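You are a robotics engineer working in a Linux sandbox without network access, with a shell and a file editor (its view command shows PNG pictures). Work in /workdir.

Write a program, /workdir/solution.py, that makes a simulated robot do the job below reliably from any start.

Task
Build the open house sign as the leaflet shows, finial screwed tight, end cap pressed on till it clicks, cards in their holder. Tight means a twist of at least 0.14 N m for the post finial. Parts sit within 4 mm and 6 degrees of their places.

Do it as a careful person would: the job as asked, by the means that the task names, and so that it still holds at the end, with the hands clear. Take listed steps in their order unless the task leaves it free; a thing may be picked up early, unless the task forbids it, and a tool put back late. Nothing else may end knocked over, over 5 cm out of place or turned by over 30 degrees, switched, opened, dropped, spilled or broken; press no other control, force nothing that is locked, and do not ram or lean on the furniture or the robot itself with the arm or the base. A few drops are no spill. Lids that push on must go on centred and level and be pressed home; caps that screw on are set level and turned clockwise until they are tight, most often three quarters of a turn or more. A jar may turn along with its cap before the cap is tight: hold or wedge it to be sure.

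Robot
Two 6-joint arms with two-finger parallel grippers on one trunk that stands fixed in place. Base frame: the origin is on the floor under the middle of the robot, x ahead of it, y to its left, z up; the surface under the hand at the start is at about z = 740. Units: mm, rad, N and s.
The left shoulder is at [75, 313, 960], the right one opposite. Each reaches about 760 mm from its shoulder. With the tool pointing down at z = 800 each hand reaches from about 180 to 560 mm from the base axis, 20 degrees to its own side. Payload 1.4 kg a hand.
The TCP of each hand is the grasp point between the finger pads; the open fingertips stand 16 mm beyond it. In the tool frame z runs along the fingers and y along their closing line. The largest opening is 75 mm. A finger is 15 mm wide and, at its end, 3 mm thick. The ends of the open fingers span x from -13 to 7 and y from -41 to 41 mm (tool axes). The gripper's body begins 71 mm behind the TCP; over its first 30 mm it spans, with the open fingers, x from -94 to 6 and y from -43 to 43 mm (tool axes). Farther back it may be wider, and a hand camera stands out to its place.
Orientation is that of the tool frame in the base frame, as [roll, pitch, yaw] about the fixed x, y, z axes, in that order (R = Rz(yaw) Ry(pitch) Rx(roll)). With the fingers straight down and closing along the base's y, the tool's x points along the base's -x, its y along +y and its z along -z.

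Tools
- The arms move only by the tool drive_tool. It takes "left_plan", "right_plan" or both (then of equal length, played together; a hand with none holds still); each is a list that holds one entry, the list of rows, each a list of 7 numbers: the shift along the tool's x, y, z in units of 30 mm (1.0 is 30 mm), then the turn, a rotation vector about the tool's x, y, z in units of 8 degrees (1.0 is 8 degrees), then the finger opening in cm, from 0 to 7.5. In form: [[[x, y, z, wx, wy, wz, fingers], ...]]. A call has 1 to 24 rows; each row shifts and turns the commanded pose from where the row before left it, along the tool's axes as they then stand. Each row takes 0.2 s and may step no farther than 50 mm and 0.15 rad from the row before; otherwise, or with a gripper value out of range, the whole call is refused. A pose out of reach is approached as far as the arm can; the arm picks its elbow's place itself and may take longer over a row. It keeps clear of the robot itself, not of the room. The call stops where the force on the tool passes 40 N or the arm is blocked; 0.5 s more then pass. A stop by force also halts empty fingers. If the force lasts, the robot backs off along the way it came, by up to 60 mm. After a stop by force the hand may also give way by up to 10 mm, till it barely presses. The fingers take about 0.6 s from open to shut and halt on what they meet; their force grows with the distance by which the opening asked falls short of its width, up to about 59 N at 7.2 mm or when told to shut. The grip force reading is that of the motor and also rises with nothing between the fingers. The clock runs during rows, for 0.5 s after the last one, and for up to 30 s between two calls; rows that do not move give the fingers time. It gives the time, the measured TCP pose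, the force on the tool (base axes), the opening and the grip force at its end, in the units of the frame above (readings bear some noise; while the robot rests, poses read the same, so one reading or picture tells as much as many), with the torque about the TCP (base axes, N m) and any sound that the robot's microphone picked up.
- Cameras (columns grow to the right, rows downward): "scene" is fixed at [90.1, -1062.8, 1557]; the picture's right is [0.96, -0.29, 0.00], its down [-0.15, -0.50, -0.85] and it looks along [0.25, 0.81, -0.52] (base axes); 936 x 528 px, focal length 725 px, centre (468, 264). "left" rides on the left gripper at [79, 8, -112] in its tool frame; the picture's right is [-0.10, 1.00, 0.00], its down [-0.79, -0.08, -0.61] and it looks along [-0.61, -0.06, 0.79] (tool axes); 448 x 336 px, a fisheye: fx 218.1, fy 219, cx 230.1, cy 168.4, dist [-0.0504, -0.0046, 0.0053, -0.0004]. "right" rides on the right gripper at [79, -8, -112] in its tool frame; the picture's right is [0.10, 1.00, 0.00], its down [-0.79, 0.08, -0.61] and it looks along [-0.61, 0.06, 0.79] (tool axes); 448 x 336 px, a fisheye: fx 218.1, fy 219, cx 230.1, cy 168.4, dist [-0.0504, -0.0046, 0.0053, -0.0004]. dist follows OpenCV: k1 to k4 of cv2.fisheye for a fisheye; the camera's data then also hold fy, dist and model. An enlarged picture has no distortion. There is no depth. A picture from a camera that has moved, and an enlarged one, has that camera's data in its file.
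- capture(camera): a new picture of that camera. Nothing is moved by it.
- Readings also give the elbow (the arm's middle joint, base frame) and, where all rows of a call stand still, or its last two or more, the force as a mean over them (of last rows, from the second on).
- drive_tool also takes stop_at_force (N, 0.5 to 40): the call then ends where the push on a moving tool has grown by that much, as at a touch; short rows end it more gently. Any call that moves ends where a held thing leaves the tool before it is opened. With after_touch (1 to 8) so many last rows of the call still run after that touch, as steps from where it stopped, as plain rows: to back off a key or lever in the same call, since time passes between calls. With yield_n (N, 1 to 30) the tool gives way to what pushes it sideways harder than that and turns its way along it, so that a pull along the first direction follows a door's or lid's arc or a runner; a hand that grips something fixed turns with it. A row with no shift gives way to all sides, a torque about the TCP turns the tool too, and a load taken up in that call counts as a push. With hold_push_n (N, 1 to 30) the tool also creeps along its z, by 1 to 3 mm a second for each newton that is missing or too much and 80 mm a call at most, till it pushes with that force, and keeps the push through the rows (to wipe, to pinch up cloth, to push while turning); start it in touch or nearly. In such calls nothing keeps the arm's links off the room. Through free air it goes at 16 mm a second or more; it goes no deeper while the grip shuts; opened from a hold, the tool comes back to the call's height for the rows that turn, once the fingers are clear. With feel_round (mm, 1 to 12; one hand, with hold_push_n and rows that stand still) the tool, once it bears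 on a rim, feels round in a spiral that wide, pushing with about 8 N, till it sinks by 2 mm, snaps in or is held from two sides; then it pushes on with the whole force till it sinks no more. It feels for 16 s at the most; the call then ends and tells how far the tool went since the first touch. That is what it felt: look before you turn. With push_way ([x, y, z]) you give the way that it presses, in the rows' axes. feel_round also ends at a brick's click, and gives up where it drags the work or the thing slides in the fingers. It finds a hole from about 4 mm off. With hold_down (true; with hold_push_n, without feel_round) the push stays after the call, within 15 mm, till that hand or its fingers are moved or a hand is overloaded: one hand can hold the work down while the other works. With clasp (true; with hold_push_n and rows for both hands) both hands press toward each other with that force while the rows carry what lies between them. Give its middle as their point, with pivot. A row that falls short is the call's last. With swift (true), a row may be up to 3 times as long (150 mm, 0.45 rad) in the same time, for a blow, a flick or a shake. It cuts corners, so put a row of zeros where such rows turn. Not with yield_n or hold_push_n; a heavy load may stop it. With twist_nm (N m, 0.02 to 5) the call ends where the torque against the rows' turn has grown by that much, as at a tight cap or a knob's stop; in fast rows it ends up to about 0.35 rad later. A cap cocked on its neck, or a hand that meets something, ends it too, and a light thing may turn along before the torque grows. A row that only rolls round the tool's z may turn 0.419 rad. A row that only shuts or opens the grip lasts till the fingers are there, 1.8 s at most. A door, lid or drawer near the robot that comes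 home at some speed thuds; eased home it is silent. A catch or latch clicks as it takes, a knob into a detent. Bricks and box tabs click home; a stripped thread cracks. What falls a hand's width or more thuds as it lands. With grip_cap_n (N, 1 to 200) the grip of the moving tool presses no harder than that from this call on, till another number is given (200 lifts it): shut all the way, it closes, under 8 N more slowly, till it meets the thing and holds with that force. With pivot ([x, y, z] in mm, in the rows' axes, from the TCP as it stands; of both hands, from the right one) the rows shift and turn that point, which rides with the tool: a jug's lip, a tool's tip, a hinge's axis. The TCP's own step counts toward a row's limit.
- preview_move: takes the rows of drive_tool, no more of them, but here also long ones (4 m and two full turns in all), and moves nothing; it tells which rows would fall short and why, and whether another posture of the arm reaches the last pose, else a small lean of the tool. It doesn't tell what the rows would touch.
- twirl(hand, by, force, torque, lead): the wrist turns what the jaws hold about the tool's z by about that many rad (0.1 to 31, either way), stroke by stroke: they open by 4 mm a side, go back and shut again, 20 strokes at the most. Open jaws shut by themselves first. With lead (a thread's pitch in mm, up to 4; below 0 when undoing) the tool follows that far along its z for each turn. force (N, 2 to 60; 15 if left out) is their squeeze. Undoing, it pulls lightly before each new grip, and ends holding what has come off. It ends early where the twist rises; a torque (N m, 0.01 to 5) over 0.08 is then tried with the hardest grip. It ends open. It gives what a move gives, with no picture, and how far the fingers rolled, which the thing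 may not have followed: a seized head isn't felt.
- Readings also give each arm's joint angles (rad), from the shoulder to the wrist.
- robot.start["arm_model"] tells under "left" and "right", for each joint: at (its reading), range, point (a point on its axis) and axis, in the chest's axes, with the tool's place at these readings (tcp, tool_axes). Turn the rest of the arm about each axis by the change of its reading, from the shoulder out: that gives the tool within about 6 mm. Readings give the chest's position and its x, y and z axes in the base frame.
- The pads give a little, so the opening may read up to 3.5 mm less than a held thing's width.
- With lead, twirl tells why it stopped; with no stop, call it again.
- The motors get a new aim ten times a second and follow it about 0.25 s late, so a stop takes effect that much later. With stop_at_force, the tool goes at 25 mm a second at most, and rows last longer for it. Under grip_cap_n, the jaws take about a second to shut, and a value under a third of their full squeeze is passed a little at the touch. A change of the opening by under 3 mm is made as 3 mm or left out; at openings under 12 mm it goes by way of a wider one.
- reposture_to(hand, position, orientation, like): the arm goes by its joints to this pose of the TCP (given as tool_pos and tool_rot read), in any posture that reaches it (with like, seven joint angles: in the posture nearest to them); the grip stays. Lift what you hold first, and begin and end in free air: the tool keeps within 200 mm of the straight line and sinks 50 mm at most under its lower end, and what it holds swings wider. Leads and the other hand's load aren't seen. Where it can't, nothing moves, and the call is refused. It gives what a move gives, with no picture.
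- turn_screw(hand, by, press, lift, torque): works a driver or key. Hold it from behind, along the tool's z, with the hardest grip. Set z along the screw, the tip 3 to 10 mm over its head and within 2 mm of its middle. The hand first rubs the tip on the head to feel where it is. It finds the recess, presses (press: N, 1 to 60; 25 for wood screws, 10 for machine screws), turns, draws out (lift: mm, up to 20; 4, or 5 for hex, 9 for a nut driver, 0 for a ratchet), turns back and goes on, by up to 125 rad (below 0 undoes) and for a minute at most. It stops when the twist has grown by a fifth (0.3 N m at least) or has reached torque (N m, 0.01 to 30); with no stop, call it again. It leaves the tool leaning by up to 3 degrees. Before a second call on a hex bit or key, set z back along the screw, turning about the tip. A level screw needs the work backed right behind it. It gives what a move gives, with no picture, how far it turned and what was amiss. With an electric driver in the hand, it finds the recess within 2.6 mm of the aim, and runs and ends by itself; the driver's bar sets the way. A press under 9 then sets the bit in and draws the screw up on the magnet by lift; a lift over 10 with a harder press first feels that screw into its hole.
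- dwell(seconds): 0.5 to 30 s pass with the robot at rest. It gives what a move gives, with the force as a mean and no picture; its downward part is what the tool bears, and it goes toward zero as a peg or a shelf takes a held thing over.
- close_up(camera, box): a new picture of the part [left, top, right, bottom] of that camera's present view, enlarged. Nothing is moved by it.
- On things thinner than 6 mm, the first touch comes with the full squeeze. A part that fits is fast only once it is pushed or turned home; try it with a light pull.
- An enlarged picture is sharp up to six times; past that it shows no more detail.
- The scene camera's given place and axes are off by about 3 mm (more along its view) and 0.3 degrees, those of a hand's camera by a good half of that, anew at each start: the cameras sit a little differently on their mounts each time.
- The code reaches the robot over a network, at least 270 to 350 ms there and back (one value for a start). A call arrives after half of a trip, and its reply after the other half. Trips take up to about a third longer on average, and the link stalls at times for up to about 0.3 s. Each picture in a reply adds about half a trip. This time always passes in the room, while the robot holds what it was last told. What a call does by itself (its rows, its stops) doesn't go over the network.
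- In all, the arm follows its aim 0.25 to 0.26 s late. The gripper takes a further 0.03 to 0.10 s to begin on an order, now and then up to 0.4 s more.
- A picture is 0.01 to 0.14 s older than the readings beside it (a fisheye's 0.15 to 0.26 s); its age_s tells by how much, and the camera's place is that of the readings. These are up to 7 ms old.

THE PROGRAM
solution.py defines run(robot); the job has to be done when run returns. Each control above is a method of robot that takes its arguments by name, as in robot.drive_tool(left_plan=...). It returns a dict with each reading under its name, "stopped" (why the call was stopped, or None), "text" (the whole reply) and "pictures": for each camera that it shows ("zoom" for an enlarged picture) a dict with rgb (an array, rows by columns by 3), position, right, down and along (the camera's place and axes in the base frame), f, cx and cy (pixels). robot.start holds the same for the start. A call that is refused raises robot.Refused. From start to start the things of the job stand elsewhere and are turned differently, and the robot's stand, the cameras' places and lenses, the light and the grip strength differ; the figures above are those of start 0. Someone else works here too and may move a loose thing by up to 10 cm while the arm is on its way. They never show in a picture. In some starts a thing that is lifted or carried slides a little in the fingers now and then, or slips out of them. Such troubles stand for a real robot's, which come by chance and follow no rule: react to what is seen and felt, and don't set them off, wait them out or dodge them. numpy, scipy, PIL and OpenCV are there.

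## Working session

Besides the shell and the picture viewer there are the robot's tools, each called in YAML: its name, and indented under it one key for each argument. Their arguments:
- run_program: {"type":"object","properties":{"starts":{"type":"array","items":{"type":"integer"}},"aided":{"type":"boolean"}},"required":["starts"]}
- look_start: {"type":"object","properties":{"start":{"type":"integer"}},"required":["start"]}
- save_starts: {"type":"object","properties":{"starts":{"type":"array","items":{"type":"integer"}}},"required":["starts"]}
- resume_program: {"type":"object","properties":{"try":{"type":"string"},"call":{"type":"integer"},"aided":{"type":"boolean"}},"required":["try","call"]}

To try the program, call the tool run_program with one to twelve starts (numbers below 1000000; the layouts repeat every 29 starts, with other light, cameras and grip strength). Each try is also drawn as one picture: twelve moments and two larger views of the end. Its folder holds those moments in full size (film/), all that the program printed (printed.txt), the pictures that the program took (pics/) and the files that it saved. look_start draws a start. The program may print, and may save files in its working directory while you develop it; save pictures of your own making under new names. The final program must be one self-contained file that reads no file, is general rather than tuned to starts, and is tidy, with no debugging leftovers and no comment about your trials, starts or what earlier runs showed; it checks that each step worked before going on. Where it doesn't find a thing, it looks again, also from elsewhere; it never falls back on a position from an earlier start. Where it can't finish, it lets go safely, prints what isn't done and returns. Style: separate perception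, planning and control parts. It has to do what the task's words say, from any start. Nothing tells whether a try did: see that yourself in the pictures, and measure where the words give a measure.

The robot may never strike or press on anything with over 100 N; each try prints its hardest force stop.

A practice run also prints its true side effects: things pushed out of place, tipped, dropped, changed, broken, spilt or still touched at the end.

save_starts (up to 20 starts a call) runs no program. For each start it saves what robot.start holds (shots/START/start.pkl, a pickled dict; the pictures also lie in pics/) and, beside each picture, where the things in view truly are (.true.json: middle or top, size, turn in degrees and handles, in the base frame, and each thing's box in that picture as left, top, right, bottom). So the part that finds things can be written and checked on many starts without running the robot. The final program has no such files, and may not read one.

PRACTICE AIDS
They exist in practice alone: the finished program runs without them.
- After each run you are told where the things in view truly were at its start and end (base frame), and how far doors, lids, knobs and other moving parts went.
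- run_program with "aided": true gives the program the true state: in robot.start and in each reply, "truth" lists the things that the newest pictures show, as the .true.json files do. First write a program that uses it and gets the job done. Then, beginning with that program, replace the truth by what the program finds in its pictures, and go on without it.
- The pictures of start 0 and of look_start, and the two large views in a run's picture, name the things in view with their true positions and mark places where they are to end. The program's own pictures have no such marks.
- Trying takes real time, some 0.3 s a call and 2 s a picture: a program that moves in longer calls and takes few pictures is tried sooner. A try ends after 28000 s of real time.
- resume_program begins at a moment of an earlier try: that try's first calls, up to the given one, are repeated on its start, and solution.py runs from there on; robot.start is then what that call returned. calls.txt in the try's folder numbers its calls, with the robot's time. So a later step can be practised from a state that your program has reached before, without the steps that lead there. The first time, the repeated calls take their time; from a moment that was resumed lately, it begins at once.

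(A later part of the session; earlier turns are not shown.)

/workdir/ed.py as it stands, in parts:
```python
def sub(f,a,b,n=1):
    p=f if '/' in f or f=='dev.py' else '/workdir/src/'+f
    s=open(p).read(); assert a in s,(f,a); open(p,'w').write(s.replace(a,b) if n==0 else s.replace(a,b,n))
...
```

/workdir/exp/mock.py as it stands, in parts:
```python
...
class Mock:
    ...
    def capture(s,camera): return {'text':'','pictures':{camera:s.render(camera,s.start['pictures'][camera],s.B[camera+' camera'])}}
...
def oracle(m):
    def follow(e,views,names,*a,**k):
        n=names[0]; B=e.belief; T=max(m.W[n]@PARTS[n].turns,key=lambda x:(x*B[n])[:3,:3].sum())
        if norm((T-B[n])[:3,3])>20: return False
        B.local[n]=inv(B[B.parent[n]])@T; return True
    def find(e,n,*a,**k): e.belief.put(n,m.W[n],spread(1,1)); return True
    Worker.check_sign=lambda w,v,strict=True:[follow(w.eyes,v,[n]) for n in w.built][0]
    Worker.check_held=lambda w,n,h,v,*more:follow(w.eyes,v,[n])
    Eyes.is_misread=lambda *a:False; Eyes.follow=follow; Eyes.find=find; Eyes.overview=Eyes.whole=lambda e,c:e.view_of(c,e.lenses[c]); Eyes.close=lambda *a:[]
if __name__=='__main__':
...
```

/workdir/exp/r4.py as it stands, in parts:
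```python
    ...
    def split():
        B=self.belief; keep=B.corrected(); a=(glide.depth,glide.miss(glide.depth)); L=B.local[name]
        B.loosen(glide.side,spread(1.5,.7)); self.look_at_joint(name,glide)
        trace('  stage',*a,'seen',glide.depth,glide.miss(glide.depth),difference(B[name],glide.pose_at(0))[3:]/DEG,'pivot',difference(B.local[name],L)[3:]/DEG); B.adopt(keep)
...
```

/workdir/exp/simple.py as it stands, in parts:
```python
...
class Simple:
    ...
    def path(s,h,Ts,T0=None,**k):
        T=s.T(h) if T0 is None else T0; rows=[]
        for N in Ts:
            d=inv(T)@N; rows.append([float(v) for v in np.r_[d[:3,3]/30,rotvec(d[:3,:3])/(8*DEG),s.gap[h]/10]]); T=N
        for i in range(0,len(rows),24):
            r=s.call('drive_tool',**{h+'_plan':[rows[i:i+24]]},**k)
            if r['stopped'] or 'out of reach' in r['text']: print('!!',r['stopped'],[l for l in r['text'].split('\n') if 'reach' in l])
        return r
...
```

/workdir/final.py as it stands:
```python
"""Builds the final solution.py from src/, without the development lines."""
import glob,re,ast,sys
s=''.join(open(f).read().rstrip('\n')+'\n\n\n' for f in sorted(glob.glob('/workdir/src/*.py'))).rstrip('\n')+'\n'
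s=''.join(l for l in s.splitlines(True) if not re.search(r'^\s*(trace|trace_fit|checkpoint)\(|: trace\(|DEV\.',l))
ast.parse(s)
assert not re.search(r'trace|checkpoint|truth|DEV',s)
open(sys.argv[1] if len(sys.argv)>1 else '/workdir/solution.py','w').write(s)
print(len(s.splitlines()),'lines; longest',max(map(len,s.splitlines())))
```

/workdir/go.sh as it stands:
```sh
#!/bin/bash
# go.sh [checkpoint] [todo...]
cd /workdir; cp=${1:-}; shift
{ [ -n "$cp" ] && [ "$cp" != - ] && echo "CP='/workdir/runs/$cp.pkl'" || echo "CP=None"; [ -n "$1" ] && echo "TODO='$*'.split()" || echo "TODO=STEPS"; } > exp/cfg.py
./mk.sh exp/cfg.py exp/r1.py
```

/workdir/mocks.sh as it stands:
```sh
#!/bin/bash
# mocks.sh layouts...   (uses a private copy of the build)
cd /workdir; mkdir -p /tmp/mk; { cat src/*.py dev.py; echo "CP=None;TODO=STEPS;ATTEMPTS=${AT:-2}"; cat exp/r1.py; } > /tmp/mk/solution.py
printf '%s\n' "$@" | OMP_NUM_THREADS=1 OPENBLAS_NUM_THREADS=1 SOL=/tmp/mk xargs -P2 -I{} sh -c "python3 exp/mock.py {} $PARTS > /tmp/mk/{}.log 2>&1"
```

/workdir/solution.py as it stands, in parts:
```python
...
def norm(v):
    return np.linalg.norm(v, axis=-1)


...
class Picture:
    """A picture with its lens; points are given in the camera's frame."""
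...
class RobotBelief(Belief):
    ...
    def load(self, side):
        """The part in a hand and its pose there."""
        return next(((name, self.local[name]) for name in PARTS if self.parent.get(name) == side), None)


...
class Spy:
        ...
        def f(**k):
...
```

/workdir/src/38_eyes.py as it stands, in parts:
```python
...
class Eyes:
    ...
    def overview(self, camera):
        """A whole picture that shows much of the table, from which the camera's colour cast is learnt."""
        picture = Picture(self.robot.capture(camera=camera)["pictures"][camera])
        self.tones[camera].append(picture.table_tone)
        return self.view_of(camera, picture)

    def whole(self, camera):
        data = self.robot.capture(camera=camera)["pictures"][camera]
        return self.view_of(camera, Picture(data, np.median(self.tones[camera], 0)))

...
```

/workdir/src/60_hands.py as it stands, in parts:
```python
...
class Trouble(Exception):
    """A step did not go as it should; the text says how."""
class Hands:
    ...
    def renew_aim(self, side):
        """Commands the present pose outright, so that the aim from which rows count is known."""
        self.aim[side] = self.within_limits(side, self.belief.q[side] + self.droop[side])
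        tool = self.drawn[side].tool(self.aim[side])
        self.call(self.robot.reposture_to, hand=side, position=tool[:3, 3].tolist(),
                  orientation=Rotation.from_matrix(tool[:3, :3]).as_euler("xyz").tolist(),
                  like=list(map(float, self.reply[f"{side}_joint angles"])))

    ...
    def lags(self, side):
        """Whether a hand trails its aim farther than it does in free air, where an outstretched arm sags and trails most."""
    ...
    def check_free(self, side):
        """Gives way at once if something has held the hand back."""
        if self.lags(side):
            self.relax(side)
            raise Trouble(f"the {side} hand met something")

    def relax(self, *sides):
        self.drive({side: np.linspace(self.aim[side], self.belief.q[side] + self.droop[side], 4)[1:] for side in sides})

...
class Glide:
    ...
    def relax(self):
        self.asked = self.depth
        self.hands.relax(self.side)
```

```bash
cd /workdir && cat > /tmp/e.py <<'EOF'
from ed import sub
sub('src/60_hands.py','''        if self.lags(side):
            self.relax(side)
            raise Trouble(f"the {side} hand met something")''','''        if self.lags(side):
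            self.renew_aim(side)
            raise Trouble(f"the {side} hand met something")''')
sub('src/38_eyes.py','''        """A whole picture that shows much of the table, from which the camera's colour cast is learnt."""
        picture = Picture(self.robot.capture(camera=camera)["pictures"][camera])
''','''        """A whole picture of the table, from which the camera's colour cast is learnt unless a held part fills it."""
        if self.belief.load(camera):
            return self.whole(camera)
        picture = Picture(self.robot.capture(camera=camera)["pictures"][camera])
''')
EOF
PYTHONPATH=/workdir python3 /tmp/e.py; cat ed.py; python3 - <<'EOF'
import glob,pickle,sys,numpy as np
sys.path.insert(0,'/workdir')
import solution
from solution import *
np.set_printoptions(precision=2,suppress=True)
import __main__
for d in sorted(glob.glob('/workdir/runs/04[6-9]_*')):
    cps=sorted(glob.glob(d+'/cp_*.pkl'),key=lambda f:int(f.split('_')[-1][:-4]))
    if not cps: continue
    try: t=pickle.load(open(cps[-1],'rb'))[2]
    except Exception as e: print(d,e); continue
    out=[]
    for c,v in t.items():
        v=np.array(v)[:,:2]; dev=np.linalg.norm(v-np.median(v,0),axis=1)
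        out.append(f'{c[0]} n{len(v)} bad{(dev>.06).sum()} {"".join("x" if e>.06 else "." for e in dev[:12])}')
    print(d[-12:],*out,sep=' | ')
EOF
```

```text
def sub(f,a,b,n=1):
    p=f if '/' in f or f=='dev.py' else '/workdir/src/'+f
    s=open(p).read(); assert a in s,(f,a); open(p,'w').write(s.replace(a,b) if n==0 else s.replace(a,b,n))
def cut(f,a,b,new):
    p=f if '/' in f or f=='dev.py' else '/workdir/src/'+f
    s=open(p).read(); i=s.index(a); j=s.index(b,i+1) if b else len(s); open(p,'w').write(s[:i]+new+s[j:])
/047_start12 | l n4 bad0 .... | r n4 bad0 .... | s n4 bad0 ....
/047_start15 | l n6 bad0 ...... | r n6 bad0 ...... | s n6 bad0 ......
/047_start16 | l n24 bad1 ............ | r n24 bad1 ............ | s n24 bad0 ............
/047_start18 | l n7 bad0 ....... | r n7 bad0 ....... | s n7 bad0 .......
/047_start19 | l n5 bad0 ..... | r n5 bad0 ..... | s n5 bad0 .....
/047_start24 | l n4 bad0 .... | r n4 bad0 .... | s n4 bad0 ....
/047_start26 | l n5 bad0 ..... | r n5 bad0 ..... | s n5 bad0 .....
/047_start27 | l n8 bad0 ........ | r n8 bad0 ........ | s n8 bad0 ........
/047_start28 | l n18 bad0 ............ | r n18 bad0 ............ | s n18 bad0 ............
s/047_start4 | l n21 bad0 ............ | r n21 bad0 ............ | s n21 bad0 ............
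/047_start45 | l n16 bad0 ............ | r n16 bad0 ............ | s n16 bad0 ............
s/047_start7 | l n40 bad0 ............ | r n40 bad0 ............ | s n40 bad0 ............
/048_start16 | l n21 bad0 ............ | r n21 bad0 ............ | s n21 bad0 ............
/048_start27 | l n9 bad0 ......... | r n9 bad0 ......... | s n9 bad0 .........
s/048_start4 | l n5 bad0 ..... | r n5 bad0 ..... | s n5 bad0 .....
/048_start58 | l n45 bad0 ............ | r n45 bad0 ............ | s n45 bad0 ............
/048_start59 | l n5 bad0 ..... | r n5 bad0 ..... | s n5 bad0 .....
/048_start60 | l n5 bad0 ..... | r n5 bad0 ..... | s n5 bad0 .....
/048_start61 | l n6 bad0 ...... | r n6 bad0 ...... | s n6 bad0 ......
/048_start63 | l n10 bad0 .......... | r n10 bad0 .......... | s n10 bad0 ..........
/048_start64 | l n5 bad0 ..... | r n5 bad0 ..... | s n5 bad0 .....
/048_start66 | l n5 bad0 ..... | r n5 bad0 ..... | s n5 bad0 .....
/048_start67 | l n12 bad0 ............ | r n12 bad0 ............ | s n12 bad0 ............
s/048_start7 | l n4 bad0 .... | r n4 bad0 .... | s n4 bad0 ....
/049_start40 | l n4 bad0 .... | r n4 bad0 .... | s n4 bad0 ....
/049_start41 | l n4 bad0 .... | r n4 bad0 .... | s n4 bad0 ....
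/049_start42 | l n14 bad0 ............ | r n14 bad0 ............ | s n14 bad0 ............
/049_start43 | l n7 bad0 ....... | r n7 bad0 ....... | s n7 bad0 .......
/049_start46 | l n11 bad0 ........... | r n11 bad0 ........... | s n11 bad0 ...........
/049_start49 | l n4 bad0 .... | r n4 bad0 .... | s n4 bad0 ....
/049_start50 | l n7 bad0 ....... | r n7 bad0 ....... | s n7 bad0 .......
/049_start51 | l n13 bad0 ............ | r n13 bad0 ............ | s n13 bad0 ............
/049_start52 | l n15 bad5 .....xxxxx.. | r n15 bad0 ............ | s n15 bad0 ............
/049_start54 | l n4 bad0 .... | r n4 bad0 .... | s n4 bad0 ....
/049_start58 | l n5 bad0 ..... | r n5 bad0 ..... | s n5 bad0 .....
/049_start68 | l n4 bad0 .... | r n4 bad0 .... | s n4 bad0 ....
```

```bash
cd /workdir && sed -i 's/Eyes.is_misread=lambda \*a:False;/Eyes.is_misread=Eyes.shows_faintly=Eyes.consider=lambda *a:False;/' exp/mock.py && time ./mocks.sh 14 21 13 17 && for k in 14 21 13 17; do echo == $k; grep -E "TROUBLE|END" runs/mock$k/trace.txt | cut -c1-200; tail -2 /tmp/mk/$k.log; done
```

```text
== 14
388 127s END undone [] true 
== 21
369 230s END undone [] true 
== 13
389 222s END undone [] true 
== 17
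388 106s END undone [] true 
real	5m51.373s
user	9m36.688s
sys	0m20.431s
```

```bash
cd /workdir && ./go.sh - && python3 final.py /tmp/final_try.py && rm -rf runs/mock*/cp_* && du -sh /workdir
```

```text
3227 lines; longest 140
681M	/workdir
```

run_program:
  starts: [72,79,81,71,75,31,32,44,47,48,53,55]
  aided: true

```text
start 72: the program ran to its end; ended at 1725 s after 1073 calls; force stops 0; side effects: none; picture: runs/050_start72/film.png
truly, at the start (base frame, mm): sign post middle [363.0, 108.0, 754.0], turned -108.0 degrees; sign arm middle [423.0, -159.0, 754.0], turned -87.0 degrees; brass locking peg middle [636.0, 212.0, 760.0], turned -9.0 degrees; hanging sign panel middle [579.0, 222.0, 806.0], turned -90.0 degrees; rider strip middle [537.0, 248.0, 764.0], turned -90.0 degrees; card holder middle [628.0, -276.0, 754.0], turned -147.0 degrees; sales card pack middle [333.0, 292.0, 765.0], turned -150.0 degrees; arm end cap middle [353.0, -265.0, 749.0], turned -63.0 degrees; post finial middle [506.0, -349.0, 755.0], turned -86.0 degrees; sign parts rack middle [537.0, 222.0, 749.0], turned -90.0 degrees; sign base middle [520.0, -25.0, 768.0], turned -90.0 degrees
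truly, at the end (base frame, mm): sign post middle [545.0, 59.0, 858.0], turned 90.0 degrees; sign arm middle [545.0, -27.0, 908.0], turned 90.0 degrees; brass locking peg middle [545.0, 82.0, 919.0], turned -80.0 degrees; hanging sign panel middle [545.0, -41.0, 863.0], turned -90.0 degrees; rider strip middle [545.0, -45.0, 929.0], turned -90.0 degrees; card holder middle [481.0, 35.0, 771.0], turned -90.0 degrees; sales card pack middle [480.0, 35.0, 786.0], turned -90.0 degrees; arm end cap middle [544.0, -152.0, 904.0], turned 17.0 degrees; post finial middle [545.0, 58.0, 973.0], turned -171.0 degrees
At the panel: the panel has turned too far in the hand.
At the cap: the cap isn't where it should lie.

start 79: the program ran to its end; ended at 1871 s after 1170 calls; force stops 0; side effects: none; picture: runs/050_start79/film.png
truly, at the start (base frame, mm): sign post middle [474.0, 27.0, 754.0], turned -135.0 degrees; sign arm middle [294.0, -162.0, 754.0], turned -146.0 degrees; brass locking peg middle [567.0, 133.0, 760.0], turned -2.0 degrees; hanging sign panel middle [681.0, 0.0, 806.0], turned -162.0 degrees; rider strip middle [693.0, 48.0, 764.0], turned -162.0 degrees; card holder middle [235.0, -340.0, 754.0], turned -165.0 degrees; sales card pack middle [404.0, 29.0, 765.0], turned 25.0 degrees; arm end cap middle [630.0, -352.0, 749.0], turned 51.0 degrees; post finial middle [369.0, -388.0, 755.0], turned -161.0 degrees; sign base middle [491.0, -173.0, 768.0], turned -135.0 degrees; sign leaflet middle [498.0, -584.0, 873.0], turned -133.0 degrees
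truly, at the end (base frame, mm): sign post middle [508.0, -105.0, 858.0], turned -113.0 degrees; sign arm middle [474.0, -184.0, 908.0], turned 69.0 degrees; brass locking peg middle [517.0, -84.0, 919.0], turned 78.0 degrees; hanging sign panel middle [468.0, -196.0, 863.0], turned -113.0 degrees; rider strip middle [467.0, -200.0, 929.0], turned -114.0 degrees; card holder middle [440.0, -102.0, 771.0], turned -113.0 degrees; sales card pack middle [441.0, -102.0, 786.0], turned -113.0 degrees; arm end cap middle [424.0, -298.0, 904.0], turned -23.0 degrees; post finial middle [508.0, -106.0, 973.0], turned -158.0 degrees; sign leaflet middle [498.0, -585.0, 873.0], turned -134.0 degrees
At the panel: the right hand can't reach that far.

start 81: the program ran to its end; ended at 1832 s after 1116 calls; force stops 0; side effects: none; picture: runs/050_start81/film.png
truly, at the start (base frame, mm): sign post middle [364.0, 131.0, 754.0], turned -97.0 degrees; sign arm middle [360.0, -202.0, 754.0], turned -84.0 degrees; brass locking peg middle [483.0, 159.0, 760.0], turned 168.0 degrees; hanging sign panel middle [573.0, 269.0, 806.0], turned -88.0 degrees; rider strip middle [530.0, 293.0, 764.0], turned -88.0 degrees; card holder middle [285.0, -260.0, 754.0], turned 80.0 degrees; sales card pack middle [355.0, 346.0, 765.0], turned 42.0 degrees; arm end cap middle [484.0, -293.0, 749.0], turned 128.0 degrees; post finial middle [566.0, -242.0, 755.0], turned -62.0 degrees; sign base middle [520.0, -25.0, 768.0], turned -90.0 degrees; sign parts rack middle [531.0, 267.0, 749.0], turned -88.0 degrees
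truly, at the end (base frame, mm): sign post middle [544.0, 58.0, 858.0], turned 90.0 degrees; sign arm middle [546.0, -28.0, 908.0], turned 91.0 degrees; brass locking peg middle [543.0, 81.0, 919.0], turned 169.0 degrees; hanging sign panel middle [547.0, -44.0, 863.0], turned -89.0 degrees; rider strip middle [546.0, -45.0, 929.0], turned -89.0 degrees; card holder middle [480.0, 34.0, 771.0], turned 90.0 degrees; sales card pack middle [481.0, 33.0, 786.0], turned 90.0 degrees; arm end cap middle [549.0, -153.0, 904.0], turned 0.0 degrees; post finial middle [544.0, 57.0, 973.0], turned 165.0 degrees
At the cap: the cap isn't where it should lie.

start 71: the program ran to its end; ended at 2710 s after 1556 calls; force stops 0; side effects: none; picture: runs/050_start71/film.png
truly, at the start (base frame, mm): sign post middle [325.0, -69.0, 754.0], turned -100.0 degrees; sign arm middle [390.0, -427.0, 754.0], turned -89.0 degrees; brass locking peg middle [386.0, -174.0, 760.0], turned 23.0 degrees; hanging sign panel middle [544.0, 104.0, 806.0], turned -73.0 degrees; rider strip middle [496.0, 116.0, 764.0], turned -73.0 degrees; card holder middle [661.0, -282.0, 754.0], turned 116.0 degrees; sales card pack middle [696.0, 20.0, 765.0], turned 43.0 degrees; arm end cap middle [525.0, -394.0, 749.0], turned -81.0 degrees; post finial middle [286.0, -324.0, 755.0], turned -150.0 degrees; sign base middle [520.0, -225.0, 768.0], turned -90.0 degrees; sign parts rack middle [504.0, 91.0, 749.0], turned -73.0 degrees
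truly, at the end (base frame, mm): sign post middle [505.0, -142.0, 858.0], turned -92.0 degrees; sign arm middle [500.0, -226.0, 908.0], turned 87.0 degrees; brass locking peg middle [507.0, -117.0, 919.0], turned -4.0 degrees; hanging sign panel middle [500.0, -241.0, 863.0], turned -93.0 degrees; rider strip middle [499.0, -244.0, 929.0], turned -93.0 degrees; card holder middle [441.0, -163.0, 771.0], turned 88.0 degrees; sales card pack middle [696.0, 20.0, 765.0], turned 43.0 degrees; arm end cap middle [493.0, -351.0, 903.0], turned 178.0 degrees; post finial middle [505.0, -143.0, 973.0], turned -176.0 degrees
truly, parts that move: back door lever turns from 0 (shut) to 40 (open) degrees: -0 at the start, -0 to -0 on the way, -0 at the end
At the peg: a move was stopped: stopped in row 4 (left hand): the held thing left the tool; the commanded pose is now the measured one.
At the rider: the rider has slid in the hand.
At the rider: the rider isn't where it should lie.
At the holder: something holds the right hand off its way.
At the holder: something holds the right hand off its way.
At the holder: something holds the right hand off its way.
At the holder: something holds the right hand off its way.
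At the holder: something holds the right hand off its way.
At the cards: something holds the right hand off its way.
At the cards: something holds the right hand off its way.
At the cards: something holds the right hand off its way.
At the cards: something holds the right hand off its way.
At the cards: something holds the right hand off its way.
At the cards: something holds the right hand off its way.
At the cards: something holds the right hand off its way.

start 75: the program ran to its end; ended at 1908 s after 1196 calls; force stops 0; side effects: none; picture: runs/050_start75/film.png
truly, at the start (base frame, mm): sign post middle [250.0, 20.0, 754.0], turned -79.0 degrees; sign arm middle [336.0, -200.0, 754.0], turned -78.0 degrees; brass locking peg middle [386.0, 213.0, 760.0], turned -108.0 degrees; hanging sign panel middle [564.0, 252.0, 806.0], turned -112.0 degrees; rider strip middle [535.0, 292.0, 764.0], turned -112.0 degrees; card holder middle [557.0, -360.0, 754.0], turned -36.0 degrees; sales card pack middle [492.0, 307.0, 769.0], turned -112.0 degrees; arm end cap middle [599.0, -60.0, 749.0], turned 150.0 degrees; post finial middle [513.0, -263.0, 755.0], turned -98.0 degrees; sign base middle [470.0, -25.0, 768.0], turned -90.0 degrees; sign parts rack middle [525.0, 268.0, 749.0], turned -112.0 degrees
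truly, at the end (base frame, mm): sign post middle [495.0, 59.0, 858.0], turned -90.0 degrees; sign arm middle [493.0, -27.0, 908.0], turned 90.0 degrees; brass locking peg middle [496.0, 82.0, 919.0], turned -116.0 degrees; hanging sign panel middle [492.0, -43.0, 863.0], turned -91.0 degrees; rider strip middle [493.0, -45.0, 929.0], turned -91.0 degrees; card holder middle [431.0, 35.0, 771.0], turned 90.0 degrees; sales card pack middle [432.0, 34.0, 786.0], turned 90.0 degrees; arm end cap middle [491.0, -152.0, 904.0], turned -2.0 degrees; post finial middle [495.0, 58.0, 974.0], turned -26.0 degrees
At the post: a move was stopped: stopped in row 4 (right hand): the held thing left the tool; the commanded pose is now the measured one.
At the cap: the cap isn't where it should lie.
At the holder: a move was stopped: stopped in row 5 (right hand): the held thing left the tool; the commanded pose is now the measured one.

start 31: the program ran to its end; ended at 1925 s after 1229 calls; force stops 0; side effects: none; picture: runs/050_start31/film.png
truly, at the start (base frame, mm): sign post middle [326.0, 30.0, 754.0], turned -89.0 degrees; sign arm middle [377.0, -297.0, 754.0], turned -92.0 degrees; brass locking peg middle [591.0, -171.0, 760.0], turned -18.0 degrees; hanging sign panel middle [498.0, 202.0, 806.0], turned -58.0 degrees; rider strip middle [448.0, 202.0, 764.0], turned -58.0 degrees; card holder middle [530.0, -337.0, 754.0], turned 94.0 degrees; sales card pack middle [286.0, -137.0, 765.0], turned -83.0 degrees; arm end cap middle [442.0, -439.0, 749.0], turned 175.0 degrees; post finial middle [295.0, -342.0, 755.0], turned -139.0 degrees; sign base middle [470.0, -125.0, 768.0], turned -90.0 degrees; sign parts rack middle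 [462.0, 180.0, 749.0], turned -58.0 degrees; sign leaflet middle [724.0, -353.0, 873.0], turned -90.0 degrees
truly, at the end (base frame, mm): sign post middle [520.0, -50.0, 858.0], turned -105.0 degrees; sign arm middle [497.0, -132.0, 908.0], turned 75.0 degrees; brass locking peg middle [526.0, -27.0, 919.0], turned -4.0 degrees; hanging sign panel middle [494.0, -147.0, 863.0], turned -106.0 degrees; rider strip middle [493.0, -150.0, 929.0], turned 75.0 degrees; card holder middle [452.0, -57.0, 771.0], turned 75.0 degrees; sales card pack middle [452.0, -57.0, 786.0], turned -106.0 degrees; arm end cap middle [465.0, -253.0, 903.0], turned 169.0 degrees; post finial middle [520.0, -51.0, 973.0], turned -158.0 degrees
truly, parts that move: back door lever turns from 0 (shut) to 40 (open) degrees: -0 at the start, -0 to -0 on the way, -0 at the end
At the rider: a move was stopped: stopped in row 5 (left hand): the held thing left the tool; the commanded pose is now the measured one.

start 32: the program ran to its end; ended at 1626 s after 1064 calls; force stops 0; side effects: none; picture: runs/050_start32/film.png
truly, at the start (base frame, mm): sign post middle [308.0, 115.0, 754.0], turned -76.0 degrees; sign arm middle [335.0, -188.0, 754.0], turned -94.0 degrees; brass locking peg middle [498.0, 385.0, 760.0], turned 124.0 degrees; hanging sign panel middle [496.0, 221.0, 806.0], turned -78.0 degrees; rider strip middle [450.0, 238.0, 764.0], turned -78.0 degrees; card holder middle [267.0, -99.0, 754.0], turned -95.0 degrees; sales card pack middle [651.0, 265.0, 765.0], turned 27.0 degrees; arm end cap middle [572.0, -108.0, 749.0], turned -145.0 degrees; post finial middle [535.0, -233.0, 755.0], turned -61.0 degrees; sign parts rack middle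 [455.0, 212.0, 749.0], turned -78.0 degrees; sign base middle [470.0, -25.0, 768.0], turned -90.0 degrees
truly, at the end (base frame, mm): sign post middle [496.0, 59.0, 858.0], turned 90.0 degrees; sign arm middle [494.0, -27.0, 908.0], turned 89.0 degrees; brass locking peg middle [496.0, 82.0, 919.0], turned 32.0 degrees; hanging sign panel middle [493.0, -43.0, 863.0], turned -91.0 degrees; rider strip middle [493.0, -46.0, 929.0], turned -91.0 degrees; card holder middle [432.0, 34.0, 771.0], turned -90.0 degrees; sales card pack middle [433.0, 33.0, 786.0], turned -91.0 degrees; arm end cap middle [491.0, -152.0, 904.0], turned -4.0 degrees; post finial middle [496.0, 57.0, 974.0], turned -25.0 degrees
At the post: the post isn't where it should lie.

start 44: the program ran to its end; ended at 1498 s after 933 calls; force stops 0; side effects: none; picture: runs/050_start44/film.png
truly, at the start (base frame, mm): sign post middle [281.0, 187.0, 754.0], turned -95.0 degrees; sign arm middle [340.0, -146.0, 754.0], turned -95.0 degrees; brass locking peg middle [406.0, 198.0, 760.0], turned -159.0 degrees; hanging sign panel middle [598.0, 309.0, 806.0], turned -110.0 degrees; rider strip middle [567.0, 348.0, 764.0], turned -110.0 degrees; card holder middle [421.0, -336.0, 754.0], turned -170.0 degrees; sales card pack middle [355.0, 435.0, 765.0], turned -31.0 degrees; arm end cap middle [513.0, -216.0, 749.0], turned -72.0 degrees; post finial middle [582.0, -268.0, 755.0], turned 122.0 degrees; sign parts rack middle [558.0, 324.0, 749.0], turned -110.0 degrees; sign base middle [470.0, 25.0, 768.0], turned -90.0 degrees
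truly, at the end (base frame, mm): sign post middle [495.0, 109.0, 858.0], turned 90.0 degrees; sign arm middle [494.0, 23.0, 908.0], turned 93.0 degrees; brass locking peg middle [496.0, 133.0, 919.0], turned -125.0 degrees; hanging sign panel middle [493.0, 9.0, 863.0], turned -92.0 degrees; rider strip middle [494.0, 7.0, 929.0], turned -91.0 degrees; card holder middle [431.0, 85.0, 771.0], turned -90.0 degrees; sales card pack middle [431.0, 86.0, 786.0], turned -90.0 degrees; arm end cap middle [492.0, -102.0, 904.0], turned -180.0 degrees; post finial middle [495.0, 108.0, 974.0], turned 34.0 degrees
At the cap: the cap isn't where it should lie.

start 47: the program ran to its end; ended at 1903 s after 1164 calls; force stops 0; side effects: none; picture: runs/050_start47/film.png
truly, at the start (base frame, mm): sign post middle [393.0, -63.0, 754.0], turned -136.0 degrees; sign arm middle [234.0, -149.0, 754.0], turned -139.0 degrees; brass locking peg middle [417.0, 98.0, 760.0], turned -94.0 degrees; hanging sign panel middle [645.0, 20.0, 806.0], turned -168.0 degrees; rider strip middle [662.0, 66.0, 764.0], turned -168.0 degrees; card holder middle [264.0, -388.0, 754.0], turned -142.0 degrees; sales card pack middle [686.0, -103.0, 765.0], turned 36.0 degrees; arm end cap middle [254.0, -297.0, 749.0], turned 135.0 degrees; post finial middle [448.0, -322.0, 755.0], turned 1.0 degrees; sign base middle [421.0, -173.0, 768.0], turned -135.0 degrees; sign leaflet middle [447.0, -536.0, 873.0], turned -138.0 degrees
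truly, at the end (base frame, mm): sign post middle [452.0, -111.0, 858.0], turned -116.0 degrees; sign arm middle [415.0, -189.0, 908.0], turned 64.0 degrees; brass locking peg middle [462.0, -90.0, 919.0], turned 120.0 degrees; hanging sign panel middle [409.0, -202.0, 863.0], turned -116.0 degrees; rider strip middle [407.0, -204.0, 929.0], turned -116.0 degrees; card holder middle [384.0, -104.0, 771.0], turned -116.0 degrees; sales card pack middle [385.0, -103.0, 786.0], turned 64.0 degrees; arm end cap middle [360.0, -301.0, 904.0], turned -24.0 degrees; post finial middle [452.0, -112.0, 973.0], turned 41.0 degrees; sign leaflet middle [447.0, -536.0, 873.0], turned -138.0 degrees
At the cap: a move was stopped: stopped in row 6 (right hand): the held thing left the tool; the commanded pose is now the measured one.
At the finial: a move was stopped: stopped in row 5 (right hand): the held thing left the tool; the commanded pose is now the measured one.

start 48: the program ran to its end; ended at 1965 s after 1215 calls; force stops 0; side effects: none; picture: runs/050_start48/film.png
truly, at the start (base frame, mm): sign post middle [361.0, 27.0, 754.0], turned -90.0 degrees; sign arm middle [378.0, -223.0, 754.0], turned -86.0 degrees; brass locking peg middle [625.0, 23.0, 760.0], turned 174.0 degrees; hanging sign panel middle [536.0, 116.0, 806.0], turned -94.0 degrees; rider strip middle [496.0, 144.0, 764.0], turned -94.0 degrees; card holder middle [545.0, -406.0, 754.0], turned -9.0 degrees; sales card pack middle [683.0, -59.0, 765.0], turned -50.0 degrees; arm end cap middle [599.0, -487.0, 749.0], turned 51.0 degrees; post finial middle [313.0, -276.0, 755.0], turned 157.0 degrees; sign base middle [520.0, -175.0, 768.0], turned -90.0 degrees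; sign parts rack middle [494.0, 118.0, 749.0], turned -94.0 degrees
truly, at the end (base frame, mm): sign post middle [520.0, -97.0, 858.0], turned -101.0 degrees; sign arm middle [501.0, -181.0, 908.0], turned 78.0 degrees; brass locking peg middle [524.0, -75.0, 919.0], turned -91.0 degrees; hanging sign panel middle [498.0, -194.0, 863.0], turned -102.0 degrees; rider strip middle [497.0, -199.0, 929.0], turned -103.0 degrees; card holder middle [453.0, -108.0, 771.0], turned 79.0 degrees; sales card pack middle [453.0, -109.0, 786.0], turned -101.0 degrees; arm end cap middle [474.0, -303.0, 904.0], turned -13.0 degrees; post finial middle [519.0, -98.0, 973.0], turned 108.0 degrees
truly, parts that move: back door lever turns from 0 (shut) to 40 (open) degrees: -0 at the start, -0 to -0 on the way, -0 at the end
At the arm: the arm isn't where it should lie.
At the peg: the fingers shut to 21 mm on the peg.

start 53: the program ran to its end; ended at 1559 s after 913 calls; force stops 0; side effects: none; picture: runs/050_start53/film.png
truly, at the start (base frame, mm): sign post middle [248.0, 72.0, 754.0], turned -95.0 degrees; sign arm middle [318.0, -65.0, 754.0], turned -89.0 degrees; brass locking peg middle [353.0, -148.0, 760.0], turned 44.0 degrees; hanging sign panel middle [505.0, 299.0, 806.0], turned -77.0 degrees; rider strip middle [459.0, 315.0, 764.0], turned -77.0 degrees; card holder middle [479.0, -375.0, 754.0], turned 157.0 degrees; sales card pack middle [691.0, 162.0, 765.0], turned 47.0 degrees; arm end cap middle [254.0, -185.0, 749.0], turned 15.0 degrees; post finial middle [469.0, -237.0, 755.0], turned -64.0 degrees; sign parts rack middle [464.0, 290.0, 749.0], turned -77.0 degrees; sign base middle [470.0, -25.0, 768.0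], turned -90.0 degrees
truly, at the end (base frame, mm): sign post middle [495.0, 59.0, 858.0], turned 90.0 degrees; sign arm middle [495.0, -26.0, 908.0], turned 90.0 degrees; brass locking peg middle [495.0, 83.0, 919.0], turned 11.0 degrees; hanging sign panel middle [495.0, -42.0, 863.0], turned -90.0 degrees; rider strip middle [495.0, -42.0, 929.0], turned -90.0 degrees; card holder middle [432.0, 35.0, 771.0], turned -90.0 degrees; sales card pack middle [656.0, 215.0, 746.0], turned -3.0 degrees; arm end cap middle [495.0, -151.0, 903.0], turned 179.0 degrees; post finial middle [495.0, 58.0, 974.0], turned 109.0 degrees
At the cards: a move was stopped: stopped in row 7 (left hand): the held thing left the tool; the commanded pose is now the measured one.
At the cards: no way is found to bring the cards to its place.
At the cards: no way is found to bring the cards to its place.
At the cards: no way is found to bring the cards to its place.
At the cards: no way is found to bring the cards to its place.
At the cards: no way is found to bring the cards to its place.
At the cards: no way is found to bring the cards to its place.

start 55: the program ran to its end; ended at 1710 s after 1015 calls; force stops 0; side effects: none; picture: runs/050_start55/film.png
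truly, at the start (base frame, mm): sign post middle [291.0, 100.0, 754.0], turned -110.0 degrees; sign arm middle [312.0, -214.0, 754.0], turned -96.0 degrees; brass locking peg middle [637.0, 13.0, 760.0], turned -103.0 degrees; hanging sign panel middle [506.0, 190.0, 806.0], turned -107.0 degrees; rider strip middle [473.0, 227.0, 764.0], turned -107.0 degrees; card holder middle [251.0, -251.0, 754.0], turned 85.0 degrees; sales card pack middle [589.0, 109.0, 765.0], turned 105.0 degrees; arm end cap middle [602.0, -299.0, 749.0], turned 66.0 degrees; post finial middle [382.0, -290.0, 755.0], turned -114.0 degrees; sign parts rack middle [466.0, 202.0, 749.0], turned -107.0 degrees; sign base middle [470.0, -75.0, 768.0], turned -90.0 degrees
truly, at the end (base frame, mm): sign post middle [495.0, 9.0, 858.0], turned 90.0 degrees; sign arm middle [494.0, -77.0, 908.0], turned 93.0 degrees; brass locking peg middle [495.0, 33.0, 919.0], turned -81.0 degrees; hanging sign panel middle [494.0, -90.0, 863.0], turned -91.0 degrees; rider strip middle [494.0, -95.0, 929.0], turned -90.0 degrees; card holder middle [431.0, -15.0, 771.0], turned 90.0 degrees; sales card pack middle [431.0, -16.0, 786.0], turned 90.0 degrees; arm end cap middle [493.0, -202.0, 904.0], turned -1.0 degrees; post finial middle [495.0, 8.0, 973.0], turned -154.0 degrees
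```

```bash
cd /workdir; cat tr.sh w.sh; grep -n -E "TROUBLE|WHERE|MOVE|RECAL|LAG" runs/050_start71/trace.txt | sed -n '/finial/,$p' | cut -c1-170 | head -70
```

```text
#!/bin/bash
# tr.sh run [pattern]   (exact run name, else prefix; env F first field, W width, T tail, A/B = awk from/to patterns)
p=/workdir/runs/${1%/}; if [ -d $p ]; then ds=$p; else ds=$(ls -dv $p*); fi
for d in $ds; do [ "$ds" != $p ] && echo "== ${d##*_}"
awk -v a="${A:-.}" -v b="${B:-^$}" '$0~a{f=1} f{print} f&&$0~b{exit}' $d/trace.txt | grep -E "${2:-.}" | cut -d' ' -f${F:-3}- | sed -E 's/([0-9]\.[0-9])[0-9]/\1/g; s/ +/ /g; s/\[ /[/g; s/ \]/]/g; s/-?\b0\.0?([] ])/0\1/g' | cut -c1-${W:-150} | tail -${T:-100000}; done 2>&1 | head -${H:-120}
#!/bin/bash
# w.sh run from to [regex]: the trace between two call numbers
awk -v a=$2 -v b=$3 '$1>=a&&$1<=b' /workdir/runs/$1/trace.txt | grep -E "${4:-.}" | grep -v checkpoint | cut -d' ' -f1,3- | sed -E "s/([0-9]\.[0-9])[0-9]/\1/g; s/ +/ /g; s/\[ /[/g; s/ \]/]/g; s/-?\b0\.0?([] ])/0\1/g; s/moved //; s/install make_move //; s/fit#/#/; s/ 0.0mm 0.0deg//; s/[',]//g" | cut -c1-${W:-110} | head -${H:-40}
758:887 2522s MOVE finial take right 5.17  
774:904 2539s MOVE finial place right 1.78  
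875:1142 3171s MOVE holder take right 21.03  
878:1147 3181s LAG [ 6.81  1.97  0.    0.81 -0.47  0.11] [ 0.21  1.23 -0.78  0.78 -0.72  1.22] [-7.4, -1.1, 1.3]
881:1149 3183s LAG [ 8.47  3.04  1.36  0.81 -0.9   0.19] [ 0.19  1.29 -0.89  0.82 -0.72  1.2 ] [-7.8, -1.8, 1.2]
883:1150 3183s LAG [ 7.36  2.5   0.56  0.57 -0.64  0.16] [ 0.18  1.32 -0.92  0.81 -0.71  1.19] [-4.8, -0.1, 0.6]
887:1153 3186s LAG [10.41  3.3   0.71  0.72 -0.9   0.05] [ 0.17  1.33 -0.92  0.81 -0.71  1.18] [-3.6, -0.2, 1.5]
889:1154 3186s LAG [ 7.38  1.91  2.34  0.75 -0.63 -0.17] [ 0.17  1.35 -0.97  0.81 -0.71  1.18] [-7.9, -1.5, 1.8]
891:1155 3187s LAG [ 8.22  2.95  3.46  0.75 -0.8  -0.09] [ 0.17  1.35 -0.96  0.81 -0.71  1.18] [-0.6, -0.8, -0.4]
893:1156 3188s TROUBLE something holds the right hand off its way
894:1156 3188s WHERE install make_move take come_up home_in steer_to
896:1158 3190s LAG [ 7.35  3.55  7.8   1.11 -1.37 -0.31] [ 0.22  1.21 -0.75  0.79 -0.74  1.23] [-0.3, -0.9, -2.2]
897:1158 3190s LAG [ 7.35  3.55  7.8   1.11 -1.37 -0.31] [ 0.22  1.21 -0.75  0.79 -0.74  1.23] [-0.3, -0.9, -2.2]
911:1174 3222s MOVE holder take right 23.51  
914:1179 3235s LAG [ 9.23  1.93  1.58  0.3  -1.22 -0.13] [ 0.2   1.22 -0.76  0.78 -0.72  1.2 ] [-0.8, 0.3, 2.0]
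917:1181 3236s LAG [10.56  2.7   2.3   0.51 -1.41  0.09] [ 0.19  1.27 -0.85  0.8  -0.72  1.2 ] [-8.5, -1.9, 1.9]
919:1182 3237s LAG [ 7.8   2.53  2.4   0.62 -0.83 -0.15] [ 0.18  1.32 -0.91  0.8  -0.72  1.18] [-8.9, -2.3, 0.9]
923:1185 3239s LAG [ 7.79  2.54  1.28  0.58 -0.59 -0.04] [ 0.17  1.34 -0.95  0.81 -0.71  1.18] [-8.5, -1.0, 1.2]
925:1186 3240s LAG [ 6.58  1.86  1.85  0.45 -0.68 -0.19] [ 0.17  1.37 -1.    0.83 -0.71  1.18] [-8.8, -0.7, 1.2]
927:1187 3240s LAG [ 6.67  2.07  3.7   0.5  -0.51 -0.23] [ 0.17  1.35 -0.96  0.81 -0.71  1.18] [7.0, 3.2, 1.1]
929:1188 3241s TROUBLE something holds the right hand off its way
930:1188 3241s WHERE install make_move take come_up home_in steer_to
932:1190 3243s LAG [ 8.12  2.17  8.63  0.7  -1.64 -0.76] [ 0.21  1.21 -0.74  0.79 -0.72  1.22] [-0.5, -0.1, -1.9]
933:1190 3243s LAG [ 8.12  2.17  8.63  0.7  -1.64 -0.76] [ 0.21  1.21 -0.74  0.79 -0.72  1.22] [-0.5, -0.1, -1.9]
947:1205 3273s MOVE holder take right 23.55  
950:1209 3283s LAG [ 8.59  2.77  1.12  0.7  -1.36  0.1 ] [ 0.19  1.27 -0.85  0.93 -0.39 -1.9 ] [0.9, 0.6, 2.1]
952:1210 3283s LAG [ 6.64  2.04  0.9   0.49 -0.78 -0.07] [ 0.2   1.28 -0.88  0.93 -0.38 -1.9 ] [-7.9, -1.9, 0.8]
954:1211 3284s LAG [ 6.4   1.52  2.73  0.26 -0.73  0.03] [ 0.19  1.34 -0.94  0.94 -0.38 -1.9 ] [-7.9, -1.6, 0.4]
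956:1212 3285s LAG [ 9.35  2.53  2.08  0.53 -1.16  0.07] [ 0.18  1.37 -0.98  0.95 -0.38 -1.91] [-5.2, -1.2, 1.6]
960:1215 3287s LAG [ 8.53  2.18  0.73  0.45 -1.1   0.06] [ 0.18  1.4  -1.01  0.95 -0.38 -1.92] [-1.1, 0.8, 3.9]
962:1216 3288s TROUBLE something holds the right hand off its way
963:1216 3288s WHERE install make_move take come_up home_in steer_to
965:1217 3290s LAG [ 7.61  2.31  8.44  1.02 -1.77 -0.93] [ 0.19  1.25 -0.82  0.93 -0.39 -1.91] [0.5, -0.7, -2.6]
966:1217 3290s LAG [ 7.61  2.31  8.44  1.02 -1.77 -0.93] [ 0.19  1.25 -0.82  0.93 -0.39 -1.91] [0.5, -0.7, -2.6]
972:1222 3295s LAG [ 6.93  2.08  2.32  0.57 -1.78 -0.17] [ 0.28  0.46 -0.46  1.26 -0.08 -0.5 ] [-2.1, -0.3, -2.2]
973:1222 3295s LAG [ 6.93  2.08  2.32  0.57 -1.78 -0.17] [ 0.28  0.46 -0.46  1.26 -0.08 -0.5 ] [-2.1, -0.3, -2.2]
974:1223 3297s LAG [ 6.86  1.26  2.98  0.79 -0.82  0.29] [ 1.01  0.55 -0.37  1.2  -0.54 -1.88] [-0.4, -0.5, 1.1]
975:1223 3297s LAG [ 6.86  1.26  2.98  0.79 -0.82  0.29] [ 1.01  0.55 -0.37  1.2  -0.54 -1.88] [-0.4, -0.5, 1.1]
984:1231 3318s MOVE holder take right 24.88  
987:1235 3328s LAG [ 7.69  1.14  5.    0.38 -1.71 -0.41] [ 0.16  1.29 -0.87  0.94 -0.37 -1.93] [4.4, 1.0, -0.6]
989:1236 3329s LAG [ 8.85  1.45  4.62  0.26 -1.62 -0.  ] [ 0.16  1.3  -0.9   0.94 -0.37 -1.94] [2.8, 1.1, 1.2]
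991:1237 3330s LAG [10.1   1.6   4.37  0.21 -1.32  0.  ] [ 0.16  1.33 -0.94  0.94 -0.37 -1.94] [-7.7, -0.9, 1.5]
993:1238 3331s TROUBLE something holds the right hand off its way
994:1238 3331s WHERE install make_move take come_up steer_to
996:1239 3332s LAG [ 8.47  1.2   8.98  0.52 -1.9  -0.84] [ 0.17  1.26 -0.84  0.93 -0.37 -1.94] [8.2, 1.6, -1.8]
997:1239 3332s LAG [ 8.47  1.2   8.98  0.52 -1.9  -0.84] [ 0.17  1.26 -0.84  0.93 -0.37 -1.94] [8.2, 1.6, -1.8]
1018:1256 3370s MOVE holder take right 23.15  
1024:1265 3386s LAG [ 6.67  1.26  3.07  0.3  -0.99  0.12] [ 0.09  1.27 -0.84  0.69 -0.57  0.79] [-7.8, -1.0, 1.7]
1028:1268 3389s LAG [ 9.12  1.86  3.63  0.5  -1.58  0.18] [ 0.08  1.29 -0.85  0.69 -0.56  0.77] [2.9, 1.7, 1.1]
1030:1269 3389s LAG [ 8.23  1.77  2.68  0.51 -1.59  0.09] [ 0.08  1.29 -0.86  0.69 -0.56  0.77] [-5.2, -0.3, 0.8]
1032:1270 3390s TROUBLE something holds the right hand off its way
1033:1270 3390s WHERE install make_move take come_up home_in steer_to
1035:1271 3392s LAG [ 8.79  1.14  7.15  0.46 -1.89 -0.81] [ 0.12  1.13 -0.62  0.64 -0.57  0.8 ] [7.5, 1.0, -1.2]
1036:1271 3392s LAG [ 8.79  1.14  7.15  0.46 -1.89 -0.81] [ 0.12  1.13 -0.62  0.64 -0.57  0.8 ] [7.5, 1.0, -1.2]
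1052:1286 3415s MOVE holder take right 20.22  
1055:1291 3425s LAG [ 7.68  1.26  1.25  0.26 -1.04  0.05] [ 0.1   1.16 -0.7   0.79 -0.52  1.12] [-8.2, -0.9, 0.5]
1058:1293 3426s LAG [ 8.89  1.58  1.83  0.35 -1.16  0.09] [ 0.1   1.2  -0.76  0.79 -0.52  1.11] [-7.9, -0.6, 0.9]
1063:1297 3429s LAG [ 7.68  2.27  1.03  0.59 -0.67  0.2 ] [ 0.08  1.26 -0.84  0.8  -0.52  1.1 ] [-6.3, 0.0, 1.5]
1067:1300 3433s LAG [ 7.49  0.61  8.59  0.11 -1.33  0.  ] [ 0.08  1.24 -0.84  0.85 -0.52  1.09] [0.1, 0.2, -3.1]
1068:1300 3433s LAG [ 7.49  0.61  8.59  0.11 -1.33  0.  ] [ 0.08  1.24 -0.84  0.85 -0.52  1.09] [0.1, 0.2, -3.1]
1073:1302 3436s MOVE holder set down right 12.63  
1083:1317 3468s MOVE holder take right 6.35  
1097:1332 3485s MOVE holder place right 3.78  
1102:1339 3506s LAG [ 6.62  4.19  0.    0.86 -0.59 -0.06] [ 0.61  1.14 -0.67  1.42 -0.23 -0.92] [0.0, 0.5, 0.0]
1104:1340 3508s LAG [ 6.33  3.43  0.    0.9  -0.25  0.05] [ 0.61  1.16 -0.7   1.42 -0.23 -0.92] [-5.7, -4.4, 0.3]
1138:1373 3590s LAG [ 6.23  4.1   0.    0.86 -0.38 -0.37] [ 0.68  1.1  -0.61  1.37 -0.35 -0.84] [-0.3, -0.6, -1.0]
1139:1373 3590s LAG [ 6.23  4.1   0.    0.86 -0.38 -0.37] [ 0.68  1.1  -0.61  1.37 -0.35 -0.84] [-0.3, -0.6, -1.0]
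1146:1376 3593s MOVE arm reseat right 4.08 1.35 3.86 2.54
1165:1399 3637s MOVE cards take right 26.16  
1166:1401 3653s LAG [10.55  2.66  7.28  0.93 -1.5  -0.2 ] [ 0.52  1.11 -0.5   0.13 -0.22  0.16] [0.0, 0.6, 2.6]
```

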